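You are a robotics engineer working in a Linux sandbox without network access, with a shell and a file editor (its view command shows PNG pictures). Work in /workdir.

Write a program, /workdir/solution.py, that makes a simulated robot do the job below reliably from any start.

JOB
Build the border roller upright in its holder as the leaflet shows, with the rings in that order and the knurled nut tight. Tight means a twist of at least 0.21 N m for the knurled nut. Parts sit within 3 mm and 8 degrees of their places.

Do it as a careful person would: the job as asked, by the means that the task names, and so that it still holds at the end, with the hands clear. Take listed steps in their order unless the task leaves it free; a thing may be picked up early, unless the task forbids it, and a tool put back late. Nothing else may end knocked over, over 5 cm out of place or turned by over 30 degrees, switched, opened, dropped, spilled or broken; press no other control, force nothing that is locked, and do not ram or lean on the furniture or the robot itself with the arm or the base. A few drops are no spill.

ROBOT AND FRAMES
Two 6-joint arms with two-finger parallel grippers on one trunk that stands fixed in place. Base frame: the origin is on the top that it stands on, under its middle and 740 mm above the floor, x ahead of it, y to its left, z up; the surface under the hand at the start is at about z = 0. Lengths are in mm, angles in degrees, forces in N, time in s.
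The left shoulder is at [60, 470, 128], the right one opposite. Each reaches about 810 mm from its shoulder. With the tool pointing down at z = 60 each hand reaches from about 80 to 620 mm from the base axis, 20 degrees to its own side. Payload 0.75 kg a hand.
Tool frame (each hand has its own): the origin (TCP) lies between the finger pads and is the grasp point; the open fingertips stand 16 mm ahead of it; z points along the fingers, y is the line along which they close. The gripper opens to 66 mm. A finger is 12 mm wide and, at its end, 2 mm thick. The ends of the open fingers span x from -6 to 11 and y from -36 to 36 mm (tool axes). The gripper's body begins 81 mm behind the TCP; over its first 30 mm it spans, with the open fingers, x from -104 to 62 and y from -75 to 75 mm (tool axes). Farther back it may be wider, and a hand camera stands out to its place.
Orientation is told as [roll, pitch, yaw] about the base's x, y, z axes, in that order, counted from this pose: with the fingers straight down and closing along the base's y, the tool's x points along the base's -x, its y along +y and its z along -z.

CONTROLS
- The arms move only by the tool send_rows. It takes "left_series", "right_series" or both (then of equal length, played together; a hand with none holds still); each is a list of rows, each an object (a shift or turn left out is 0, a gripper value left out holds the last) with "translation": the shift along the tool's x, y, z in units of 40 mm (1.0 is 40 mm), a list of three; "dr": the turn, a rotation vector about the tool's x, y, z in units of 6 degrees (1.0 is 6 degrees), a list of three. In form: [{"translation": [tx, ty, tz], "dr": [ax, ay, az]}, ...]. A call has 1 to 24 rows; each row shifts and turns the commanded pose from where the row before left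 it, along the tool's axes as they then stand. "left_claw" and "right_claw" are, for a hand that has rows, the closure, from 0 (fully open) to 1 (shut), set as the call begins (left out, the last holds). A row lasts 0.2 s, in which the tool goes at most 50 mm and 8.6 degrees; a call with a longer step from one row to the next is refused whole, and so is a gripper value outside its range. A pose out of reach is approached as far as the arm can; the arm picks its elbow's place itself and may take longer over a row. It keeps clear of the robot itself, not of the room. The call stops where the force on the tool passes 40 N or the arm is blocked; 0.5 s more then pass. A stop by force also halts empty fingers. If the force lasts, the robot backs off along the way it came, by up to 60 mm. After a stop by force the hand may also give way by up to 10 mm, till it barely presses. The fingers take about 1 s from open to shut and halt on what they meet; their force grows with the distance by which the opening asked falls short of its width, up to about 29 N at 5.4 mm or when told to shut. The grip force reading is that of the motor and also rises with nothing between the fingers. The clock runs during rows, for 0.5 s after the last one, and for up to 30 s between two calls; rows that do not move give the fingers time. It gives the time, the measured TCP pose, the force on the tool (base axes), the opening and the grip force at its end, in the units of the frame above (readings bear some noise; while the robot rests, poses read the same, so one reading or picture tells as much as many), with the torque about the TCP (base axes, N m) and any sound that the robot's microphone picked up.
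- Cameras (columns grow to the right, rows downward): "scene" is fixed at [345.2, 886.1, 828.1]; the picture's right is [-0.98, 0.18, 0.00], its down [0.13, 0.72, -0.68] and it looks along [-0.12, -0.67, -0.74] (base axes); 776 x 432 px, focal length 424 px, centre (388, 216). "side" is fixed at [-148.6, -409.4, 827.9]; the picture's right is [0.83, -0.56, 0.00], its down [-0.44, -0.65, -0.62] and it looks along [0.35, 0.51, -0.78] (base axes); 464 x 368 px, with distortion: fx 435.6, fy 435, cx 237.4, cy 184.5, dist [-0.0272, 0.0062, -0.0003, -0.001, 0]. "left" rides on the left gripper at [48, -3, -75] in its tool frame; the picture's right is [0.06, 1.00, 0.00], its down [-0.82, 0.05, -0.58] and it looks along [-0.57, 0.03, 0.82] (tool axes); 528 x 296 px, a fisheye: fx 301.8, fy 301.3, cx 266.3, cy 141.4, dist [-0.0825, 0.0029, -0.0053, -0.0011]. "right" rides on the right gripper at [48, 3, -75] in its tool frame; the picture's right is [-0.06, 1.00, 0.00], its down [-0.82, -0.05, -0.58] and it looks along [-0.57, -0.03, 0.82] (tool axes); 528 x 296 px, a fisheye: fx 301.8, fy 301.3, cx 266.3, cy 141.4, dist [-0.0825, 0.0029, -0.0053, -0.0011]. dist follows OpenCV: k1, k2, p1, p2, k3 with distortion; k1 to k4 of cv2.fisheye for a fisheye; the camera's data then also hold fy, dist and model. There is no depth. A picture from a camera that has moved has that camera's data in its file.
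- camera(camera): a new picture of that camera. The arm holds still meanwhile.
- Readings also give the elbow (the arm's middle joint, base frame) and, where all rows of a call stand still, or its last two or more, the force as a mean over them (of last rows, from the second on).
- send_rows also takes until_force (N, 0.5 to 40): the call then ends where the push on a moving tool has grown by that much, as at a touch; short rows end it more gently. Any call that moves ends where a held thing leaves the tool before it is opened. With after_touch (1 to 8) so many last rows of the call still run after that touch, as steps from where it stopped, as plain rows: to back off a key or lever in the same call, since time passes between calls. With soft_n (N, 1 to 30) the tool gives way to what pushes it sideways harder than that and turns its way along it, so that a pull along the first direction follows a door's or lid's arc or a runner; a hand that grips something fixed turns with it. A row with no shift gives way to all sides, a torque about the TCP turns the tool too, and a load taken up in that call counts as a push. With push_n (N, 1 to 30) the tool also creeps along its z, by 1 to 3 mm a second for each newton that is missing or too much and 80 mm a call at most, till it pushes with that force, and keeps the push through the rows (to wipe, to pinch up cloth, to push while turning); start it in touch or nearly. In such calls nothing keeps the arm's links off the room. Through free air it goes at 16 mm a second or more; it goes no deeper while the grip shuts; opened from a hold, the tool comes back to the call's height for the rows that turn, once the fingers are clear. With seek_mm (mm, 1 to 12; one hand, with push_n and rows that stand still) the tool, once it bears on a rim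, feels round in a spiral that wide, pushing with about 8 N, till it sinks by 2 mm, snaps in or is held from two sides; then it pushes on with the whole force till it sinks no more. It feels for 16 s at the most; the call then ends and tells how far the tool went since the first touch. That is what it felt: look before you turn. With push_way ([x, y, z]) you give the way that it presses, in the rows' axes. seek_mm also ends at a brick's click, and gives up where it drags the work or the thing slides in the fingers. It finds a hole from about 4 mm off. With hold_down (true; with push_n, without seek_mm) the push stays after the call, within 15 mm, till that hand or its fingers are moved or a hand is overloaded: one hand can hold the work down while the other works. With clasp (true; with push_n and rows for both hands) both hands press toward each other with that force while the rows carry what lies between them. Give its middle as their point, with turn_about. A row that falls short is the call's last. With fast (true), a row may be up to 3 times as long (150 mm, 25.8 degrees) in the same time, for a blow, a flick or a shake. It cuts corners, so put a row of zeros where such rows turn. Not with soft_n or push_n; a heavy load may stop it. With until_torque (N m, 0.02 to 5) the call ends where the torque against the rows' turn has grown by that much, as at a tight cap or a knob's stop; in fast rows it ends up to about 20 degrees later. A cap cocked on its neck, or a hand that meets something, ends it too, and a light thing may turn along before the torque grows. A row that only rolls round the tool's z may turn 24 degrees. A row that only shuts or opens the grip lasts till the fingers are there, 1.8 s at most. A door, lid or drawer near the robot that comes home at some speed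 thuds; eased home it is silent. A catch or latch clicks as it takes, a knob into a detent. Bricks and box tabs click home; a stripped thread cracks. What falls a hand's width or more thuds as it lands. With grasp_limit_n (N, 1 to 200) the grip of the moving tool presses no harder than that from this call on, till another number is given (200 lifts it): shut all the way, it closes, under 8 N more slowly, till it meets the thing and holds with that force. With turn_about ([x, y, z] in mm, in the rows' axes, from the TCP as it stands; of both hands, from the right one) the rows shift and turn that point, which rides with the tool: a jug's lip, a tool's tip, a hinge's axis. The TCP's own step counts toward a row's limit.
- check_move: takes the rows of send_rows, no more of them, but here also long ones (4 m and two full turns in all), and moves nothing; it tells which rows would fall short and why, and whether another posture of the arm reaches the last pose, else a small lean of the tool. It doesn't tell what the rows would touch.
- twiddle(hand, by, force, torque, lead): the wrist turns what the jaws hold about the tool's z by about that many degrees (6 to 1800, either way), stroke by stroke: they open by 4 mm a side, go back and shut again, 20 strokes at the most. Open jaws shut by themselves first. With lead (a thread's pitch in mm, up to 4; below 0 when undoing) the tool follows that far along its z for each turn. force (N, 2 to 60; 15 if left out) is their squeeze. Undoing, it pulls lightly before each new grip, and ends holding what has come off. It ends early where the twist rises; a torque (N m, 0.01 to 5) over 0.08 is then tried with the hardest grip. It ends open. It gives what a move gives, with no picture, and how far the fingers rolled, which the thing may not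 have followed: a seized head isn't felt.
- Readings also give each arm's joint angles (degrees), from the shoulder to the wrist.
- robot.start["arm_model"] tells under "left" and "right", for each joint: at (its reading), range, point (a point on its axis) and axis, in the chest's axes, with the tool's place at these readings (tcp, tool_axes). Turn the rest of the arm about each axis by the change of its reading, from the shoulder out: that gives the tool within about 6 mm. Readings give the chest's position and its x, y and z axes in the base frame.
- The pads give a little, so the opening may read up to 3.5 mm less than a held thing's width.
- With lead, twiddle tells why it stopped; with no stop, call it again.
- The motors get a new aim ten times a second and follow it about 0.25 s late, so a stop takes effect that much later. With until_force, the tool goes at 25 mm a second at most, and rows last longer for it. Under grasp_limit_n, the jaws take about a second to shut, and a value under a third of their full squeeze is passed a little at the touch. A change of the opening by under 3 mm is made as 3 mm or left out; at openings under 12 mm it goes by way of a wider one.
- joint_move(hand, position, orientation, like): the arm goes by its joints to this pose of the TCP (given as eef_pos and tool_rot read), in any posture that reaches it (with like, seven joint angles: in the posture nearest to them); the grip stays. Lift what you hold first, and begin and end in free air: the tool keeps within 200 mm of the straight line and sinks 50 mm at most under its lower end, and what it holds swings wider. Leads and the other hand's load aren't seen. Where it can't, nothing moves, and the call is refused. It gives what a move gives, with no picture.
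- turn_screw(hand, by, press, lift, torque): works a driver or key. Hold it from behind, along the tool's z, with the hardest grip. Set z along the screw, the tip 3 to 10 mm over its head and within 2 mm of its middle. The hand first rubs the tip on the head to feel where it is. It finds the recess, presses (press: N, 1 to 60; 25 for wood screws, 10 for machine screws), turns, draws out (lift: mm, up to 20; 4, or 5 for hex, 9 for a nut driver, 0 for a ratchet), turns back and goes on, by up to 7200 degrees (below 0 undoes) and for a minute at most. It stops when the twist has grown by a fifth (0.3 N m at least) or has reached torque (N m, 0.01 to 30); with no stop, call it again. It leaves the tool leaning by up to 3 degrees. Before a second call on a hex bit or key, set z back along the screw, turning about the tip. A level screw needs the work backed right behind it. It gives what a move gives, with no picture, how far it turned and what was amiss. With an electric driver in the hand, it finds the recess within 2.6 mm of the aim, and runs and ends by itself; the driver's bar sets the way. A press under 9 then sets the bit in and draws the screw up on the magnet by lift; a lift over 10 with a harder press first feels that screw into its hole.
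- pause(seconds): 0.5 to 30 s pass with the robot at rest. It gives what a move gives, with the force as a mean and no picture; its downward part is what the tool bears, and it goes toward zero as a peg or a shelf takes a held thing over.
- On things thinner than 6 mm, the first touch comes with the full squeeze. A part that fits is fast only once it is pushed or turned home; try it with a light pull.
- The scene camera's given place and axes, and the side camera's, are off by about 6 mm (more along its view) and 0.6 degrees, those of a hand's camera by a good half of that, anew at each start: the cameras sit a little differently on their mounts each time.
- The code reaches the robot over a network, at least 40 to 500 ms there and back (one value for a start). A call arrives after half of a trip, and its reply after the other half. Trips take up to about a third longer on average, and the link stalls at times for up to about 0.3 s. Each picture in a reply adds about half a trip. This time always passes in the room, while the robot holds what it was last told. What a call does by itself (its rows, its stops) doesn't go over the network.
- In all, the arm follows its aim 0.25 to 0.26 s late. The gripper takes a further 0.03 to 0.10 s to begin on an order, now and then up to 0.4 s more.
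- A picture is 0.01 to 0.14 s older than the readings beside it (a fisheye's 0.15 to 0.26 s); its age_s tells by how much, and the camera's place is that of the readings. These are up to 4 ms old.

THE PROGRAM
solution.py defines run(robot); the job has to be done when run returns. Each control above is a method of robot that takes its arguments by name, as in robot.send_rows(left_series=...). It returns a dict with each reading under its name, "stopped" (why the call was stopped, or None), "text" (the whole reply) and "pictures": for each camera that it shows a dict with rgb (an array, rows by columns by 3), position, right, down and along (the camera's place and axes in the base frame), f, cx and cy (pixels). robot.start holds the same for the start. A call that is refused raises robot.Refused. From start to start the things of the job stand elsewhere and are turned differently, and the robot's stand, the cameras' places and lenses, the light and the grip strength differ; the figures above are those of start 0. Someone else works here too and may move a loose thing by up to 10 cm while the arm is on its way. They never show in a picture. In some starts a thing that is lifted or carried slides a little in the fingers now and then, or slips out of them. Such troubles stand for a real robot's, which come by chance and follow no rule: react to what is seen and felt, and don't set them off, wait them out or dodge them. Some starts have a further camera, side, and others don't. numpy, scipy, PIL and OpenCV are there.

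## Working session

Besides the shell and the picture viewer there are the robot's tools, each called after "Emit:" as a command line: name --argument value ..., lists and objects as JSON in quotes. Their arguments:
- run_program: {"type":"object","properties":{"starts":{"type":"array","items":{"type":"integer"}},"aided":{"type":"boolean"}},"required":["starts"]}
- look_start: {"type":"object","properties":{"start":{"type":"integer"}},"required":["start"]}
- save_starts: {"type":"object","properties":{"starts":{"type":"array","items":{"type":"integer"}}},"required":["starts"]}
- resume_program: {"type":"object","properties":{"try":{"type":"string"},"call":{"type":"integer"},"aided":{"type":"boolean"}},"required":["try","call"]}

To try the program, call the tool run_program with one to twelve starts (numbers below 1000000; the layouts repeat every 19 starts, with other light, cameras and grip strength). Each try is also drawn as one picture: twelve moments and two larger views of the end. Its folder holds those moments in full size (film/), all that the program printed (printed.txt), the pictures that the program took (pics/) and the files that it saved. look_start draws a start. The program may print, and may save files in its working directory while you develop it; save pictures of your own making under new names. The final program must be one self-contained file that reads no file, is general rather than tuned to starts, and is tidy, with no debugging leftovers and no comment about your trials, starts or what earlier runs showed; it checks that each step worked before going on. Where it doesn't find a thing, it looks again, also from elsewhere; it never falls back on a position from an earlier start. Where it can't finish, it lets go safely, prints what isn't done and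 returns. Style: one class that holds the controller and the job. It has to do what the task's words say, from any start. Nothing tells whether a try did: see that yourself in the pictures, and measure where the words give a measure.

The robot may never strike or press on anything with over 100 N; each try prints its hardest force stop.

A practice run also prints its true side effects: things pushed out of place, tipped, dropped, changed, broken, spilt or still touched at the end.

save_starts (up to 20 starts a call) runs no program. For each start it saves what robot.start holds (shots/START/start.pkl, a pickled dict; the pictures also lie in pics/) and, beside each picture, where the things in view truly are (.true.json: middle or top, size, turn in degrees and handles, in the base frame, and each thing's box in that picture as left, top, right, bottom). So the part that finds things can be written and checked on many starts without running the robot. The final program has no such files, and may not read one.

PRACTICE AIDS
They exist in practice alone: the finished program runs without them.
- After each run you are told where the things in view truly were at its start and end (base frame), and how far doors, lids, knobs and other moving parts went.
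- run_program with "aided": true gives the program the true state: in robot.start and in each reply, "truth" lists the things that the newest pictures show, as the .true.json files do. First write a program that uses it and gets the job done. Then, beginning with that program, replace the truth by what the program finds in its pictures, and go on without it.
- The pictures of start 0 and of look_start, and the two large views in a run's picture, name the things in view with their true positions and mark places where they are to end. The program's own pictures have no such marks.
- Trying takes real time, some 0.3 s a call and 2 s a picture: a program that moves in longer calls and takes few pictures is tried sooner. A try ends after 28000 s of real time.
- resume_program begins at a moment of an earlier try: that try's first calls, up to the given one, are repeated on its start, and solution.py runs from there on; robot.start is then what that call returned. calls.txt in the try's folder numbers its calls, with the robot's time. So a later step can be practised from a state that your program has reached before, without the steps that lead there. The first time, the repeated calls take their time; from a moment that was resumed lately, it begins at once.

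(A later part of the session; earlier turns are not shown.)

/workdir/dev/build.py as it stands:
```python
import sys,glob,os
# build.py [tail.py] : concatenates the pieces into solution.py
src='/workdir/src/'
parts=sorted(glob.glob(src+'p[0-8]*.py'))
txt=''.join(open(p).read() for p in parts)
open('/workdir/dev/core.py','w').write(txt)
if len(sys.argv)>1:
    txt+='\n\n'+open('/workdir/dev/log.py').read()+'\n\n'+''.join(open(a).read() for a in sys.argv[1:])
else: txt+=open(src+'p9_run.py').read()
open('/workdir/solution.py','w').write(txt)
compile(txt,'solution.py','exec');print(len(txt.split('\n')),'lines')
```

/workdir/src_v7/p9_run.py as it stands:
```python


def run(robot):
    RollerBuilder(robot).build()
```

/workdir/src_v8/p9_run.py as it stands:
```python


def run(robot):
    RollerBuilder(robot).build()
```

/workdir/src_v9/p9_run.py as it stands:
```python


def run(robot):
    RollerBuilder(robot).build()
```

```bash
cd /workdir; ls; ls src dev | head -120; wc -l src/*.py; grep -n "def stroke" -A 130 src/p7*.py | head -220
```

```text
dev
pics
runs
shots
solution.py
src
src_old
src_v4
src_v5
src_v6
src_v7
src_v8
src_v9
start0
dev:
ba.py
ba_run.py
ba_run2.py
base0.py
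build.py
bun.py
camu.py
core.py
cover.py
dat.py
e1.py
e10.py
e2.py
e3.py
e4.py
e8.py
e9.py
ed1.py
ed2.py
ed3.py
fr.py
grip.py
k3.py
k4.py
kfit.py
kfit2.py
kin.py
l2.py
l3.py
l4.py
l5.py
lag.py
log.py
mh.py
mont.py
nt.sh
nutlib.py
off.py
old.py
r1.py
r2.py
r3.py
r4.py
rect.py
sub.py
t1.py
t10.py
t11.py
t12.py
t13.py
t14.py
t15.py
t2.py
t3.py
t4.py
t5.py
t6.py
t7.py
t8.py
t9.py
world.py
x1.py
x10.py
x11.py
x2.py
x3.py
x4.py
x5.py
x6.py
x7.py
x8.py
x9.py
y1.py
y10.py
y11.py
y2.py
y2lib.py
y3.py
y4.py
y5.py
y6.py
y7.py
y8.py
y9.py
z1.py
z2.py
z3.py
z4.py
z5.py

src:
p0_geom.py
p1_cam.py
p2_shapes.py
p3_motion.py
p4_see.py
p5_plan.py
p6_hand.py
p7_job.py
p9_run.py
  180 src/p0_geom.py
  191 src/p1_cam.py
  370 src/p2_shapes.py
  269 src/p3_motion.py
  196 src/p4_see.py
  142 src/p5_plan.py
  141 src/p6_hand.py
  266 src/p7_job.py
    4 src/p9_run.py
 1759 total
163:    def stroke(self, arm, idle, snug, goal):
164-        """Turns the nut by a stroke, slowly once it is `snug`, till it bears the twist `goal` or the pads slip.
165-
166-        Gives the most twist that it bore, and whether they slipped; a hand that slipped on would drag the nut back.
167-        `idle` gathers the readings of the freely running nut, which show the wrist's own friction.
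168-        """
169-        width, middle, most = arm.opening, self.pose(arm)[0], 0.0
170-        if not snug:
171-            self.shift(arm, -2 * UP[None])
172-        while most < goal and (room := STROKE - arm.side * arm.aim[5]) > 5:
173-            snug = snug or most > 0.1
174-            stopped = self.roll(arm, min(room, 6 if snug else 40))
175-            reading, friction = self.twist(arm), np.median(idle)
176-            if reading > friction + 0.1:
177-                reading = self.twist(arm, 5)
178-            elif not snug:
179-                idle.append(reading)
180-            width, most = max(width, arm.opening), max(most, reading - friction)
181-            drifted = most > 0.12 and norm((self.pose(arm)[0] - middle)[:2]) > 3
182-            if stopped or drifted or arm.opening < width - 0.75:
183-                return most, True
184-        return most, False
185-
186-    def tighten(self, arm):
187-        """Runs the nut down till two grips have found it tight; gives its free strokes and the most twist it bore.
188-
189-        The margin over the twist that is asked for shrinks as the pads keep slipping.
190-        """
191-        idle, free, borne, slips, proofs = [0.04] * 3, 0, 0.0, 0, 0
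192-        for count in range(26):
193-            if count and not self.regrip(arm, -STROKE):
194-                break
195-            goal = TIGHT * np.interp(slips, (1, 4, 9), (1.4, 1.2, 1.0))
196-            most, slipped = self.stroke(arm, idle, borne > 0.13, goal)
197-            borne = max(borne, most)
198-            free += borne < 0.15
199-            proofs += most >= goal
200-            slips += slipped and borne > 0.15 and most < goal
201-            if proofs == 2 or slips > 12:
202-                break
203-        return free, borne
204-
205-    def screw_on(self, arm):
206-        """Sets the nut on the stud and tightens it; tells whether it is seen to sit on the stack."""
207-        if not self.start_nut(arm):
208-            return False
209-        free, borne = self.tighten(arm)
210-        for _ in range(2):
211-            if free < 3 and self.holds(arm):  # a nut that binds so soon sits askew on the thread
212-                for _ in range(free + 2):
213-                    self.regrip(arm, STROKE)
214-                    self.roll(arm, -2 * STROKE)
215-                self.regrip(arm, -STROKE)
216-                free, borne = self.tighten(arm)
217-        nut = self.let_go(arm)
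218-        self.withdraw(arm, 12)
219-        if self.check_stack(arm, nut, borne > 0.15):
220-            if borne < TIGHT:
221-                raise RuntimeError(f"the nut was seen to bear only {borne:.2f} N m")
222-            return True
223-        if borne > 0.15:
224-            raise RuntimeError("the nut binds, but is not seen to sit on the end disc")
225-        return False
226-
227-    def add(self, name):
228-        """Brings a thing of this name to the roller, as often as it takes."""
229-        mount = {"spindle": self.seat_spindle, "nut": self.screw_on}.get(name, self.thread)
230-        failures, shunned = [], []
231-        for _ in range(14):
232-            things = [thing for thing in self.loose if self.on_spindle(thing)] or self.find(name, shunned)
233-            if not things:
234-                raise RuntimeError(f"no {name} was found")
235-            way = self.plan(things, failures)
236-            if not np.isfinite(way.cost):
237-                if not without(self.find(name, 3 * [thing.place for thing in things]), *things):
238-                    raise RuntimeError(f"the {name} is out of reach")
239-                continue
240-            way.tool = way.thing.axes @ way.grip[1]
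241-            shunned.append(way.thing.place)
242-            if self.pick(way.arm, way.thing, way.grip):
243-                if way.relay and self.set_down(way.arm, *way.relay):
244-                    continue
245-                if not way.relay and mount(way.arm):
246-                    return
247-            failures.append(way)
248-            if way.arm.held:
249-                self.empty_hand(way.arm)
250-        raise RuntimeError(f"the {name} would not go on")
251-
252-    def build(self):
253-        """Does the job, and leaves both hands empty and clear whatever happens."""
254-        steps = ["spindle", *LEAFLET_ORDER, "nut"]
255-        try:
256-            self.survey()
257-            while steps:
258-                self.add(steps[0])
259-                steps.pop(0)
260-        except Exception as trouble:
261-            print(f"Stopped: {trouble}. Not done: {', '.join(steps)}.")
262-        for arm in self.arms:
263-            with suppress(self.robot.Refused):
264-                if arm.held:
265-                    self.empty_hand(arm)
266-                self.park(arm)
```

```bash
cd /workdir/dev; python3 build.py; awk 'length>120' ../solution.py | wc -l; sed -n 1,560p ../solution.py
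```

```text
1760 lines
0
"""Builds the border roller on its spindle in the holder, as the leaflet shows.

The hand cameras survey the table, and views of the holder calibrate both arms.
Every part is looked at again before it is gripped, measured in the fingers,
threaded on the spindle and checked there.  Lengths are in mm, angles in degrees.
"""
from contextlib import suppress
from itertools import product
from types import SimpleNamespace

import cv2
import numpy as np
from scipy.ndimage import maximum_filter
from scipy.optimize import least_squares
from scipy.spatial.transform import Rotation

UP = np.array([0.0, 0.0, 1.0])
DOWN = np.diag([-1.0, 1.0, -1.0])  # the tool's axes with the fingers straight down

# The arms.
UPPER_ARM, FOREARM, HAND, CRANK = 305.85, 300.0, 199.74, 11.227
JOINT_LOW = np.array([-170.0, -95.0, 21.0, -168.0, 14.0, -168.0])
JOINT_HIGH = np.array([170.0, 66.0, 163.0, 168.0, 121.0, 168.0])
JOINT_WEIGHTS = np.array([2, 2, 2, 1.5, 1.5, 0.6])
PARKED = np.array([0.0, -35.0, 105.0, 0.0, 105.0, 0.0])
SURVEY = np.array([
    [-10, 0, 70, 0, 100, 160], [30, -15, 85, 0, 100, 160], [30, -15, 85, 0, 115, 45],
    [50, 15, 55, 0, 115, 0], [50, 0, 70, 0, 115, -45], [50, 0, 70, 0, 100, -160],
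    [30, -15, 85, 0, 100, -160], [40, 0, 70, 0, 115, 0], [0, -15, 85, 0, 115, 45]], float)
FULL_OPENING = 66.0
HOVER = 6.0  # the gap under a load while it is lined up
RING_GRIP = 8.0  # newtons; the rubber rings squash under more
RELAY_COST = 5.0
SEEN = 0.45  # the least share of a thing's outline that a picture has to bear out
TIGHT = 0.21  # N m that the nut has to bear
STROKE = 155.0  # how far the wrist turns either way while it works the nut
PAD = np.array([2.0, 0.0, 12.0])  # the point between the fingertips that a grip centres on

# Balls (x, y, z, radius) that fill a finger, from its pad outward, and the gripper's body.
FINGER_BALLS = np.array([
    [1, 2, 12, 4], [5, 2, 12, 4], [2, 4, 2, 8], [-6, 8, -12, 9], [8, 8, -12, 9], [-12, 13, -28, 12],
    [12, 13, -28, 12], [-14, 18, -46, 16], [14, 18, -46, 16], [-7, 18, -64, 15], [7, 18, -64, 15]], float)
BODY_BALLS = np.array(
    [[x, y, -93, 14] for x in (-8, 8) for y in range(-66, 67, 22)]
    + [[52, 0, -82, 14], [32, 0, -87, 10], [-50, 0, -122, 15], [-12, 0, -115, 34], [-12, 0, -155, 38]]
    + [[x, y, -116, 25] for x in (-102, -78) for y in (-8, 8)], float)


def turn(axis, angle):
    """Rotation matrices about the x, y or z axis (0, 1, 2), for any array of angles."""
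    angle = np.radians(angle)
    i, j = (axis + 1) % 3, (axis + 2) % 3
    out = np.zeros(np.shape(angle) + (3, 3))
    out[..., axis, axis] = 1
    out[..., i, i] = out[..., j, j] = np.cos(angle)
    out[..., j, i] = np.sin(angle)
    out[..., i, j] = -np.sin(angle)
    return out


def from_vector(vector):
    return Rotation.from_rotvec(vector, degrees=True).as_matrix()


def to_vector(axes):
    return Rotation.from_matrix(axes).as_rotvec(degrees=True)


def apply(axes, vector):
    return np.einsum("...ij,...j->...i", axes, vector)


def norm(vector):
    return np.linalg.norm(vector, axis=-1)


def unit(vector):
    return vector / (norm(vector)[..., None] + 1e-12)


def heading(vector):
    return np.degrees(np.arctan2(vector[..., 1], vector[..., 0]))


def lean(axis):
    """The angle between a unit vector and the vertical."""
    return np.degrees(np.arccos(np.clip(np.abs(axis[..., 2]), 0, 1)))


def without(things, *dropped):
    return [thing for thing in things if not any(thing is other for other in dropped)]


def forward(side, joints):
    """The TCP (from the shoulder), the tool's axes and the elbow for these joint angles."""
    swing, shoulder, elbow, roll, pitch, spin = np.moveaxis(joints, -1, 0)
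    plane = turn(2, side * swing)
    forearm = plane @ turn(1, shoulder + elbow)
    axes = forearm @ turn(2, side * roll) @ turn(1, pitch) @ turn(2, side * spin)
    bend = UPPER_ARM * (plane @ turn(1, shoulder + CRANK))[..., 2]
    return bend + FOREARM * forearm[..., 2] + HAND * axes[..., 2], axes, bend


def inverse(side, tcp, axes):
    """Joint angles for a TCP given from the shoulder; the arm is stretched where it is too far."""
    wrist = tcp - HAND * axes[..., 2]
    span = norm(wrist)
    rise = np.degrees(np.arccos(wrist[..., 2] / span))
    spread = (UPPER_ARM ** 2 - FOREARM ** 2) / span
    upper = rise - np.degrees(np.arccos(np.clip((span + spread) / (2 * UPPER_ARM), -1, 1)))
    lower = rise + np.degrees(np.arccos(np.clip((span - spread) / (2 * FOREARM), -1, 1)))
    local = turn(1, -lower) @ turn(2, -heading(wrist)) @ axes
    return np.stack([
        side * heading(wrist), upper - CRANK, lower - upper + CRANK, side * heading(local[..., 2]),
        np.degrees(np.arccos(np.clip(local[..., 2, 2], -1, 1))),
        side * np.degrees(np.arctan2(local[..., 2, 1], -local[..., 2, 0]))], -1)


def within_limits(joints):
    return ((joints >= JOINT_LOW) & (joints <= JOINT_HIGH)).all(-1)


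def cramp(joints):
    """How near the joints are to their limits: 0 well clear of them, and 1 for each that is at one."""
    edge = np.minimum(joints - JOINT_LOW, JOINT_HIGH - joints)
    return (np.maximum(1 - edge / [8, 8, 22, 15, 12, 15], 0) ** 2).sum(-1)


def typical_lag(joints):
    """How far each joint rests from its command, after moving down (row 0) or up (row 1) its range."""
    level = np.sin(np.radians(joints[1] + joints[2]))
    reach = (UPPER_ARM * np.sin(np.radians(joints[1] + CRANK)) + FOREARM * level) / 400
    sag = np.array([0, reach - 0.13, 0.46 * level, 0, 0, 0])
    return sag + np.outer([1, -1], [0.15, 0.62 * reach + 0.06, 0.33, 0.13, 0.15, 0.12])


def eased(length, step):
    """Fractions of a way that starts and ends gently, in strides of at most `step`."""
    count = int(np.ceil(length / step)) + 2
    strides = np.minimum(np.minimum(np.arange(count), np.arange(count)[::-1]) + 1, 3)
    return np.cumsum(strides) / strides.sum()


def rows_between(tcp, axes, goal, goal_axes):
    """Rows of send_rows that lead straight from one commanded pose to the next."""
    twist = to_vector(axes.T @ goal_axes)
    if norm(goal - tcp) + norm(twist[:2]) < 1e-4:
        count = int(abs(twist[2]) // 23) + 1
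        return [{"dr": [0.0, 0.0, twist[2] / count / 6]}] * count
    count = int(max(norm(goal - tcp) // 48, norm(twist) // 8.3)) + 1
    return [{"translation": ((axes @ from_vector(twist * i / count)).T @ (goal - tcp) / count / 40).tolist(),
             "dr": (twist / count / 6).tolist()} for i in range(count)]


def distance_to(things, points):
    return np.min([solid(points) for thing in things for solid in thing.solids], axis=0)


def post(place, radius, top):
    """Distance function of an upright cylinder that stands on the table."""
    def distance(points):
        out, over = norm(points[..., :2] - place[:2]) - radius, points[..., 2] - top
        return np.where((out > 0) & (over > 0), np.hypot(out, over), np.maximum(out, over))
    return distance


def rod(start, end, radius):
    """Distance function of a rod with round ends."""
    def distance(points):
        along = np.clip((points - start) @ (end - start) / norm(end - start) ** 2, 0, 1)
        return norm(points - start - along[..., None] * (end - start)) - radius
    return distance


def slab(middle, axes, half):
    """Distance function of a box."""
    def distance(points):
        out = np.abs((points - middle) @ axes) - half
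        return norm(np.maximum(out, 0)) + np.minimum(out.max(-1), 0)
    return distance


# ------------------------------------------------------------------ pictures

LENS_PLACE = np.array([48.0, 3.0, -74.5])  # on the right hand; the left one is its mirror image
# Expected errors of six joint readings, the shoulder's place, and the camera's place and turn on its mount.
FIT_SPREAD = np.array([1.5, 1.5, 1.5, 2.5, 2.5, 2.5, 4, 4, 4, 3, 3, 5, 0.4, 0.4, 0.4])
WORK_AREA = np.array([[-80.0, -620.0], [700.0, 720.0]])
SEARCH_PLACES = np.array([[x, y, 0.0] for x in (190, 430) for y in (-560, -330, -110, 110, 330, 560)])
UNKNOWN_TOP = 170.0  # the height of the tallest thing that may stand where nothing has been seen yet


def bend_angle(lens, angle):
    square = angle * angle
    k1, k2, k3, k4 = lens["dist"]
    return 1 + square * (k1 + square * (k2 + square * (k3 + square * k4)))


def to_pixels(lens, points):
    """Pixels of points given in a fisheye camera's axes."""
    out = np.maximum(np.hypot(points[..., 0], points[..., 1]), 1e-9)
    angle = np.minimum(np.arctan2(out, points[..., 2]), 1.35)
    scale = angle * bend_angle(lens, angle) / out
    return points[..., :2] * scale[..., None] * [lens["f"], lens["fy"]] + [lens["cx"], lens["cy"]]


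def pixel_rays(lens, pixels):
    flat = (pixels - [lens["cx"], lens["cy"]]) / [lens["f"], lens["fy"]]
    angle = norm(flat)
    for _ in range(10):
        angle = norm(flat) / bend_angle(lens, angle)
    return np.concatenate([unit(flat) * np.sin(angle)[..., None], np.cos(angle)[..., None]], -1)


def camera_pose(arm, read, fit):
    """The true place and axes of a hand camera; `fit` holds the errors that FIT_SPREAD lists."""
    tcp, axes, _ = forward(arm.side, read + fit[:6])
    place = LENS_PLACE * [1, arm.side, 1] + arm.mount @ fit[9:12]
    return arm.shoulder + fit[6:9] + tcp + axes @ place, axes @ arm.mount @ from_vector(fit[12:])


def eye(view):
    return camera_pose(view.arm, view.read, view.arm.fit)


def project(view, points):
    place, axes = eye(view)
    return to_pixels(view.arm.lens, (points - place) @ axes)


def sample(image, pixels):
    """The image at an array of pixels with two or more axes; zero outside it."""
    grid = pixels.reshape(-1, pixels.shape[-2], 2).astype(np.float32)
    out = cv2.remap(image, grid, None, cv2.INTER_LINEAR)
    return out.reshape(pixels.shape[:-1] + image.shape[2:])


def plane(area, height, step):
    """A grid of points on a level plane; its first axis runs along x and its second along y."""
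    x, y = np.meshgrid(*(np.arange(low, high, step) for low, high in area.T), indexing="ij")
    return np.stack([x, y, np.full_like(x, height)], -1)


def around(place, reach):
    return place[:2] + np.array([[-reach], [reach]])


def from_above(view, grid):
    """The picture laid onto a grid of points, and where it is not hidden by the fingers."""
    pixels = project(view, grid)
    return sample(view.image, pixels), sample(view.clear, pixels) > 0.99


def correlate(field, kernel):
    return cv2.filter2D(field.astype(np.float32), -1, kernel.astype(np.float32), borderType=cv2.BORDER_CONSTANT)


def like_table(colours):
    """Which colours, given as shares of the table's, could be the bare table's."""
    level = colours.mean(-1)
    return (level > 0.7) & (level < 1.25) & (np.ptp(colours, axis=-1) < 0.13 * level)


def edge_field(views, grid):
    """Edges that the views agree on in a plane, as complex numbers at twice the angle of their normal."""
    total, weights = np.zeros(grid.shape[:2], complex), np.zeros(grid.shape[:2])
    colours = np.zeros(grid.shape)
    for view in views:
        image, seen = from_above(view, grid)
        slope = cv2.Sobel(image, -1, 0, 1) / 8 + 1j * cv2.Sobel(image, -1, 1, 0) / 8
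        edge = (slope * slope).sum(-1)
        offset = eye(view)[0] - grid
        weight = cv2.erode(seen.astype(np.uint8), np.ones((3, 3))) * offset[..., 2] / norm(offset) ** 3 * 1e6
        total += weight * edge / (np.abs(edge) + 0.04 ** 2)
        colours += weight[..., None] * image
        weights += weight
    return total / (weights + 0.3), colours / (weights[..., None] + 1e-6), weights


def match_outline(field, points, tangents, step):
    """How well an edge field bears out an outline that is laid on each of its cells, up to 1."""
    half = int(np.abs(points[:, :2]).max() / step) + 4
    kernel = np.zeros((2 * half + 1, 2 * half + 1), complex)
    cells = np.round(points[:, :2] / step).astype(int) + half
    np.add.at(kernel, tuple(cells.T), -(tangents[:, 0] + 1j * tangents[:, 1]) ** 2 / len(points))
    return correlate(field.real, kernel.real) + correlate(field.imag, kernel.imag)


def peaks(score, floor, apart, most):
    """Cells of the highest local maxima of a score."""
    cells = np.argwhere((score == maximum_filter(score, apart)) & (score > floor))
    return sorted(map(tuple, cells), key=lambda cell: -score[cell])[:most]


def find_edges(view, thing, reach):
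    """Searches the picture across a thing's expected outline, by `reach` pixels either way."""
    place, axes = eye(view)
    points, tangents = thing.outline((place - thing.place) @ thing.axes)
    seen = (points @ thing.axes.T + thing.place - place) @ axes
    pixels = to_pixels(view.arm.lens, seen)
    along = unit(to_pixels(view.arm.lens, seen + 0.1 * tangents @ thing.axes.T @ axes) - pixels)
    across = along[:, ::-1] * [-1, 1]
    offsets = np.arange(-reach - 1.5, reach + 1.6, 0.5)
    probes = pixels[:, None] + offsets[:, None] * across[:, None]
    shown = (sample(view.clear, probes[:, len(offsets) // 2 + np.array([-3, 0, 3])]) > 0.99).all(1)
    profile = sum(sample(view.image, probes + shift * along[:, None]) for shift in (-1.5, 0, 1.5)) / 3
    slope = norm(profile[:, 3:] - profile[:, :-3])
    offsets = (offsets[3:] + offsets[:-3]) / 2
    crest = np.where((slope[:, 1:-1] >= slope[:, 2:]) & (slope[:, 1:-1] >= slope[:, :-2]), slope[:, 1:-1], 0)
    best = np.argmax(np.sqrt(crest) * np.exp(-0.5 * (offsets[1:-1] / reach) ** 2), 1)
    before, top, after = (slope[np.arange(len(best)), best + shift] for shift in range(3))
    offset = offsets[best + 1] + 0.25 * np.clip((after - before) / np.maximum(2 * top - before - after, 1e-6), -2, 2)
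    found = shown & (crest.max(1) > 0) & (top > view.grain)
    return SimpleNamespace(
        view=view, thing=thing, points=points[found], across=across[found], offset=offset[found],
        pixels=(pixels + offset[:, None] * across)[found], shown=int(shown.sum()), total=len(points))


def adjust(marks, things, freedom, softness, arms=()):
    """Moves the things, and calibrates the arms, till the outlines lie on the edges that were marked.

    `freedom` is the expected error of each thing along and about its own x, y and z, through its middle.
    """
    marks = [mark for mark in marks if len(mark.points)]
    free = np.flatnonzero(freedom)
    starts = [(thing.place, thing.axes) for thing in things]
    fixed = [eye(mark.view) for mark in marks]

    def misses(values):
        for i, arm in enumerate(arms):
            arm.fit = values[15 * i:15 * i + 15] * FIT_SPREAD
        for thing, (place, axes), share in zip(things, starts, values[15 * len(arms):].reshape(len(things), -1)):
            change = np.zeros(6)
            change[free] = share * np.asarray(freedom)[free]
            thing.axes = axes @ from_vector(change[3:])
            thing.place = place + axes @ change[:3] + (axes - thing.axes)[:, 2] * thing.height / 2
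        out = []
        for mark, (place, axes) in zip(marks, [eye(mark.view) for mark in marks] if arms else fixed):
            seen = (mark.points @ mark.thing.axes.T + mark.thing.place - place) @ axes
            miss = ((to_pixels(mark.view.arm.lens, seen) - mark.pixels) * mark.across).sum(1) / softness
            out.append(np.sign(miss) * np.sqrt(np.log1p(miss * miss)) * softness)
        return np.concatenate(out + [values])

    first = np.concatenate([arm.fit / FIT_SPREAD for arm in arms] + [np.zeros(len(free) * len(things))])
    misses(least_squares(misses, first, max_nfev=15, ftol=1e-4).x)


def snap(thing, views, freedom, reaches=(5, 3, 2)):
    """Fits a thing to its edges in the views; gives the share of its visible outline that they bear out."""
    for reach in reaches:
        adjust([find_edges(view, thing, reach) for view in views], [thing], freedom, reach / 4)
    return support(thing, views)


def snap_near(thing, views, freedom, slides):
    """Like `snap`, but from one slide along the thing's own axes after another, till one fits well."""
    place, axes, fits = thing.place, thing.axes, []
    for slide in slides:
        thing.place, thing.axes = place + axes @ slide, axes
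        fits.append((snap(thing, views, freedom, (8, 4, 2.5)) - 0.01 * norm(slide), thing.place, thing.axes))
        if fits[-1][0] > 0.8:
            break
    score, thing.place, thing.axes = max(fits, key=lambda fit: fit[0])
    return score


def support(thing, views, least=0.4):
    marks = [find_edges(view, thing, 3) for view in views]
    marks = [mark for mark in marks if mark.shown > least * mark.total]
    near = [np.abs(mark.offset) < max(1.2, 150 / norm(eye(mark.view)[0] - thing.place)) for mark in marks]
    return sum(hits.sum() for hits in near) / max(sum(mark.shown for mark in marks), 1)


# ------------------------------------------------------------------ the things of the job

PLATE, PLATE_TOP, PLATE_ROUNDING = (45.1, 55.1), 9.0, 4.1
BOSS, BOSS_TOP, SOCKET_MOUTH = 22.2, 34.4, 9.25
SCREW = np.array([32.0, 42.0])  # one of the four that hold the plate down
LEAFLET_HALF, LEAFLET_SLANT = 210.0, 30.0
BLOCK, BLOCK_TOP, BOTTLE_TOP = 35.0, 32.0, 120.0


def circle(radius, height, count, middle=(0, 0)):
    """Points, tangents and outward normals of a level circle."""
    out = turn(2, np.arange(count) * 360 / count)
    return out[..., 0] * radius + [*middle, height], out[..., 1], out[..., 0]


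def rectangle(half_x, half_y, height, count, part=0.85):
    """Points, tangents and outward normals of the middle part of a level rectangle's sides."""
    sides = np.repeat(turn(2, np.arange(4) * 90), count, 0)
    run = np.tile(np.linspace(-part, part, count), 4)[:, None]
    return (sides[..., 0] + run * sides[..., 1]) * [half_x, half_y, 0] + height * UP, sides[..., 1], sides[..., 0]


def joined(*pieces):
    """Points and tangents of several pieces of outline, each with a mask of what is visible."""
    return (np.vstack([piece[0][shown] for piece, shown in pieces]),
            np.vstack([piece[1][shown] for piece, shown in pieces]))


def holder_outline(viewer):
    def beside_boss(points):
        heights = np.linspace(0, 1, 6)[:, None] * (BOSS_TOP - points[:, 2]) / (viewer[2] - points[:, 2])
        return np.abs((points + heights[..., None] * (viewer - points))[..., :2]).max(-1).min(0) > BOSS + 3

    points, tangents, normals = rectangle(PLATE[0] - PLATE_ROUNDING, PLATE[1] - PLATE_ROUNDING, 0, 14, 0.9)
    points[:, 2] = np.where(((viewer - points) * normals).sum(1) > 0, PLATE_ROUNDING, PLATE_TOP - PLATE_ROUNDING)
    rim = unit(np.cross(tangents, viewer - points))
    points = points + rim * PLATE_ROUNDING * np.sign((rim * normals).sum(1))[:, None]
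    pieces = [((points, tangents), beside_boss(points)), (rectangle(BOSS, BOSS, BOSS_TOP, 10), slice(None)),
              (rectangle(SOCKET_MOUTH, SOCKET_MOUTH, BOSS_TOP, 4, 0.7), slice(None))]
    for middle in product(*np.outer(SCREW, (-1, 1))):
        washer = circle(7.3, 9.3, 10, middle)
        facing = ((viewer - washer[0]) * washer[2]).sum(1) > -0.3 * viewer[2]
        pieces.append((washer, beside_boss(washer[0]) & facing))
    return joined(*pieces)


def new_holder(place, axes):
    def distance(points):
        local = np.abs((points - holder.place) @ holder.axes)
        return np.min([solid(local) for solid in pieces], axis=0)

    pieces = [slab(0, np.eye(3), half) for half in ((*PLATE, PLATE_TOP - 2), (BOSS, BOSS, BOSS_TOP))]
    pieces.append(post(SCREW, 8, PLATE_TOP + 4))
    holder = SimpleNamespace(place=place, axes=axes, outline=holder_outline, height=BOSS_TOP, solids=[distance])
    return holder


def spot_holder(view, area, yaws):
    """The best place and yaw in one picture for the holder's dark plate on the bare table, with a score."""
    step = 3.0
    grid = plane(area, 6.0, step)
    image, seen = from_above(view, grid)
    level = image.mean(-1)
    bluish = (image[..., 2] > 1.12 * image[..., 0]) & (np.ptp(image, axis=-1) < 0.42)
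    dark = seen & (level > 0.25) & (level < 0.8) & bluish
    bare = seen & like_table(image)
    best = (0.0, None, None)
    for yaw in yaws:
        local = plane(np.array([[-90, -90], [91, 91]]), 0, step) @ turn(2, yaw)
        out = (np.abs(local[..., :2]) - PLATE).max(-1)
        inside, outside = (out > -16) & (out < 0), (out > 0) & (out < 14)
        score = correlate(dark, inside / inside.sum()) * correlate(bare, outside / outside.sum())
        if score.max() > best[0]:
            best = (score.max(), grid[np.unravel_index(score.argmax(), score.shape)] * [1, 1, 0], yaw)
    return best


# Radius of the top face, thickness and width in the fingers.
SIZES = {"end disc": (25.2, 10.0, 51.0), "spacer": (18.85, 10.0, 38.0), "nut": (15.4, 12.0, 31.0),
         "blue ring": (24.0, 16.0, 50.0), "red ring": (24.0, 16.0, 50.0),
         "yellow ring": (24.0, 16.0, 50.0), "green ring": (24.0, 16.0, 50.0)}
LEAFLET_ORDER = ("end disc", "blue ring", "spacer", "red ring", "spacer", "yellow ring", "spacer", "green ring",
                 "end disc")
# Heights along the spindle, from the end of its foot.
COLLAR_LOW, COLLAR_HIGH, BAR_TOP, TAPER_TOP, STUD_TOP = 24.0, 30.0, 139.0, 145.0, 157.0
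BAR, COLLAR, STUD = 7.0, 15.0, 3.8
SEAT = 10.0  # the height of the foot's end in the holder
# Freedoms of a fit (see `adjust`).
FLAT, UPRIGHT, ANY_WAY = (10, 10, 0, 0, 0, 0), (10, 10, 0, 0, 0, 15), (10,) * 6
ON_EDGE, LEANING = (1, 10, 10, 15, 0, 0), (10, 10, 10, 15, 15, 0)
CALIBRATING, IN_HAND, STACKED = (30, 30, 0, 0, 0, 10), (3, 1, 1.5, 0.4, 1.2, 0.3), (0.7, 0.7, 5, 0, 0, 0)
SLIDES_ON_TABLE = [(0, 0, 0), (4, 0, 0), (-4, 0, 0), (0, 4, 0), (0, -4, 0)]
SLIDES_IN_HAND = [(0, 0, 0), (4, 0, 0), (-4, 0, 0), (0, 0, -4), (9, 0, 0), (-9, 0, 0), (0, 0, -9), (0, 0, 9),
                  (0, 0, -18)]


def new_part(name, place, axes):
    """A ring, spacer, end disc or nut; its place is the middle of its lower face."""
    radius, height, width = SIZES[name]

    def outline(viewer):
        levels = sorted((0, height), key=lambda level: abs(viewer[2] - level))
        near, far = (circle(radius, level, 40) for level in levels)
        if name != "spacer":
            return near[:2]
        facing = ((viewer - far[0]) * far[2]).sum(1) > 0.03 * abs(viewer[2] - height)
        return joined((near, ~facing), (far, facing))

    part = SimpleNamespace(name=name, place=place, axes=axes, outline=outline, height=height, width=width)
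    part.balls = np.c_[circle(width / 2 - 9, height / 2, 8)[0], np.full(8, 9.0)]
    part.solids = [lambda points: post(np.zeros(2), width / 2, height)((points - part.place) @ part.axes)]
    return part


def upright_lines(feet, low, high, count):
    """Points and tangents of lines along z that rise from the given points of the xy plane."""
    heights = np.tile(np.linspace(low, high, count), len(feet))
    return np.c_[np.repeat(feet, count, 0), heights], np.tile(UP, (len(heights), 1))


def spindle_outline(viewer):
    def beside_bar(points):
        share = np.linspace(0, 1, 12)[:, None, None] * 30 / norm(viewer - points)[:, None]
        path = points + share * (viewer - points)
        return (np.abs(path[..., :2]).max(-1) > BAR + 0.5).all(0)

    corners = np.array([[1, 1], [-1, 1], [-1, -1], [1, -1]]) * BAR
    toward = unit(viewer[:2])
    sideways = np.array([-toward[1], toward[0]])
    bearing = (corners - viewer[:2]) @ sideways / ((viewer[:2] - corners) @ toward)
    facing = np.abs(viewer[:2]) > BAR + 0.15 * norm(viewer[:2])
    shown = {np.argmin(bearing), np.argmax(bearing)} | ({np.argmax(corners @ toward)} if facing.all() else set())
    bar = upright_lines(corners[sorted(shown)], COLLAR_HIGH + 8, BAR_TOP - 3, 18)
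    stud = upright_lines(np.outer([-STUD, STUD], sideways), TAPER_TOP + 2, STUD_TOP - 2, 3)
    collar = circle(COLLAR - 0.7, COLLAR_HIGH if viewer[2] > COLLAR_HIGH else COLLAR_LOW, 32)
    tip = circle(STUD - 0.5, STUD_TOP, 10)
    ends = [rectangle(BAR, BAR, height, 6, 0.7) for height in (COLLAR_HIGH, BAR_TOP)]
    foot = upright_lines(corners[sorted(shown)], 3, COLLAR_LOW - 8, 4)
    side_on = viewer[2] < 0.6 * norm(viewer[:2])
    ends += [rectangle(BAR, BAR, 0, 6, 0.7)] * int(side_on)
    return joined((bar, slice(None)), (stud, slice(None)), (collar, beside_bar(collar[0])), (foot, slice(side_on * 99)),
                  (tip, (tip[2][:, :2] @ toward) * np.sign(viewer[2] - STUD_TOP) < -0.5),
                  *((end, end[2][:, :2] @ toward > 0.6) for end in ends))


def new_spindle(place, axes):
    """The spindle; its place is the end of its foot."""
    def distance(points):
        local = (points - spindle.place) @ spindle.axes
        return np.minimum(rod(4 * UP, (STUD_TOP - 9) * UP, 9.5)(local), norm(local - COLLAR_LOW * UP) - COLLAR)

    balls = np.array([[0, 0, height, 9.5] for height in np.linspace(9, STUD_TOP - 9, 11)]
                     + [[0, 0, COLLAR_LOW + 3, COLLAR]])
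    spindle = SimpleNamespace(name="spindle", place=place, axes=axes, outline=spindle_outline, height=STUD_TOP,
                              width=2 * BAR, balls=balls, solids=[distance])
    return spindle


def face_colour(part, views):
    """The median colour of a part's top face, from those pictures that show it."""
    radius = SIZES[part.name][0]
    points = circle(max(radius - 6, 0.5 * radius + 6.3) if part.name != "nut" else 10, part.height, 24)[0]
    found = [from_above(view, (points @ part.axes.T + part.place)[None]) for view in views]
    colours = [colour for image, seen in found for colour in image[seen]]
    return np.median(colours, axis=0) if len(colours) > 8 else np.ones(3)


def names_for(colour):
    """The parts that may have this colour."""
    red, green, blue = colour
    if green > 1.13 * max(red, blue):
        return {"green ring"}
    if blue > 1.45 * red:
        return {"blue ring"}
    if blue < 0.76 * green and red > 0.9 * green:
        return {"yellow ring", "nut"}
    if red > 1.4 * max(green, blue):
        return {"red ring"}
    return {name for name, fits in (("spacer", green < 0.78), ("end disc", green > 0.45), ("nut", green > 1.1)) if fits}


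def read_hole(part, views):
    """Turns a part's axes to its square hole; gives how plainly that shows."""
    local = plane(around(np.zeros(2), 14), part.height - 0.5, 0.5)
    field = edge_field(views, local @ part.axes.T + part.place)[0][norm(local[..., :2]) < 13]
    moment = (field * field).mean()
    part.axes = part.axes @ turn(2, np.angle(moment, deg=True) / 4)
```

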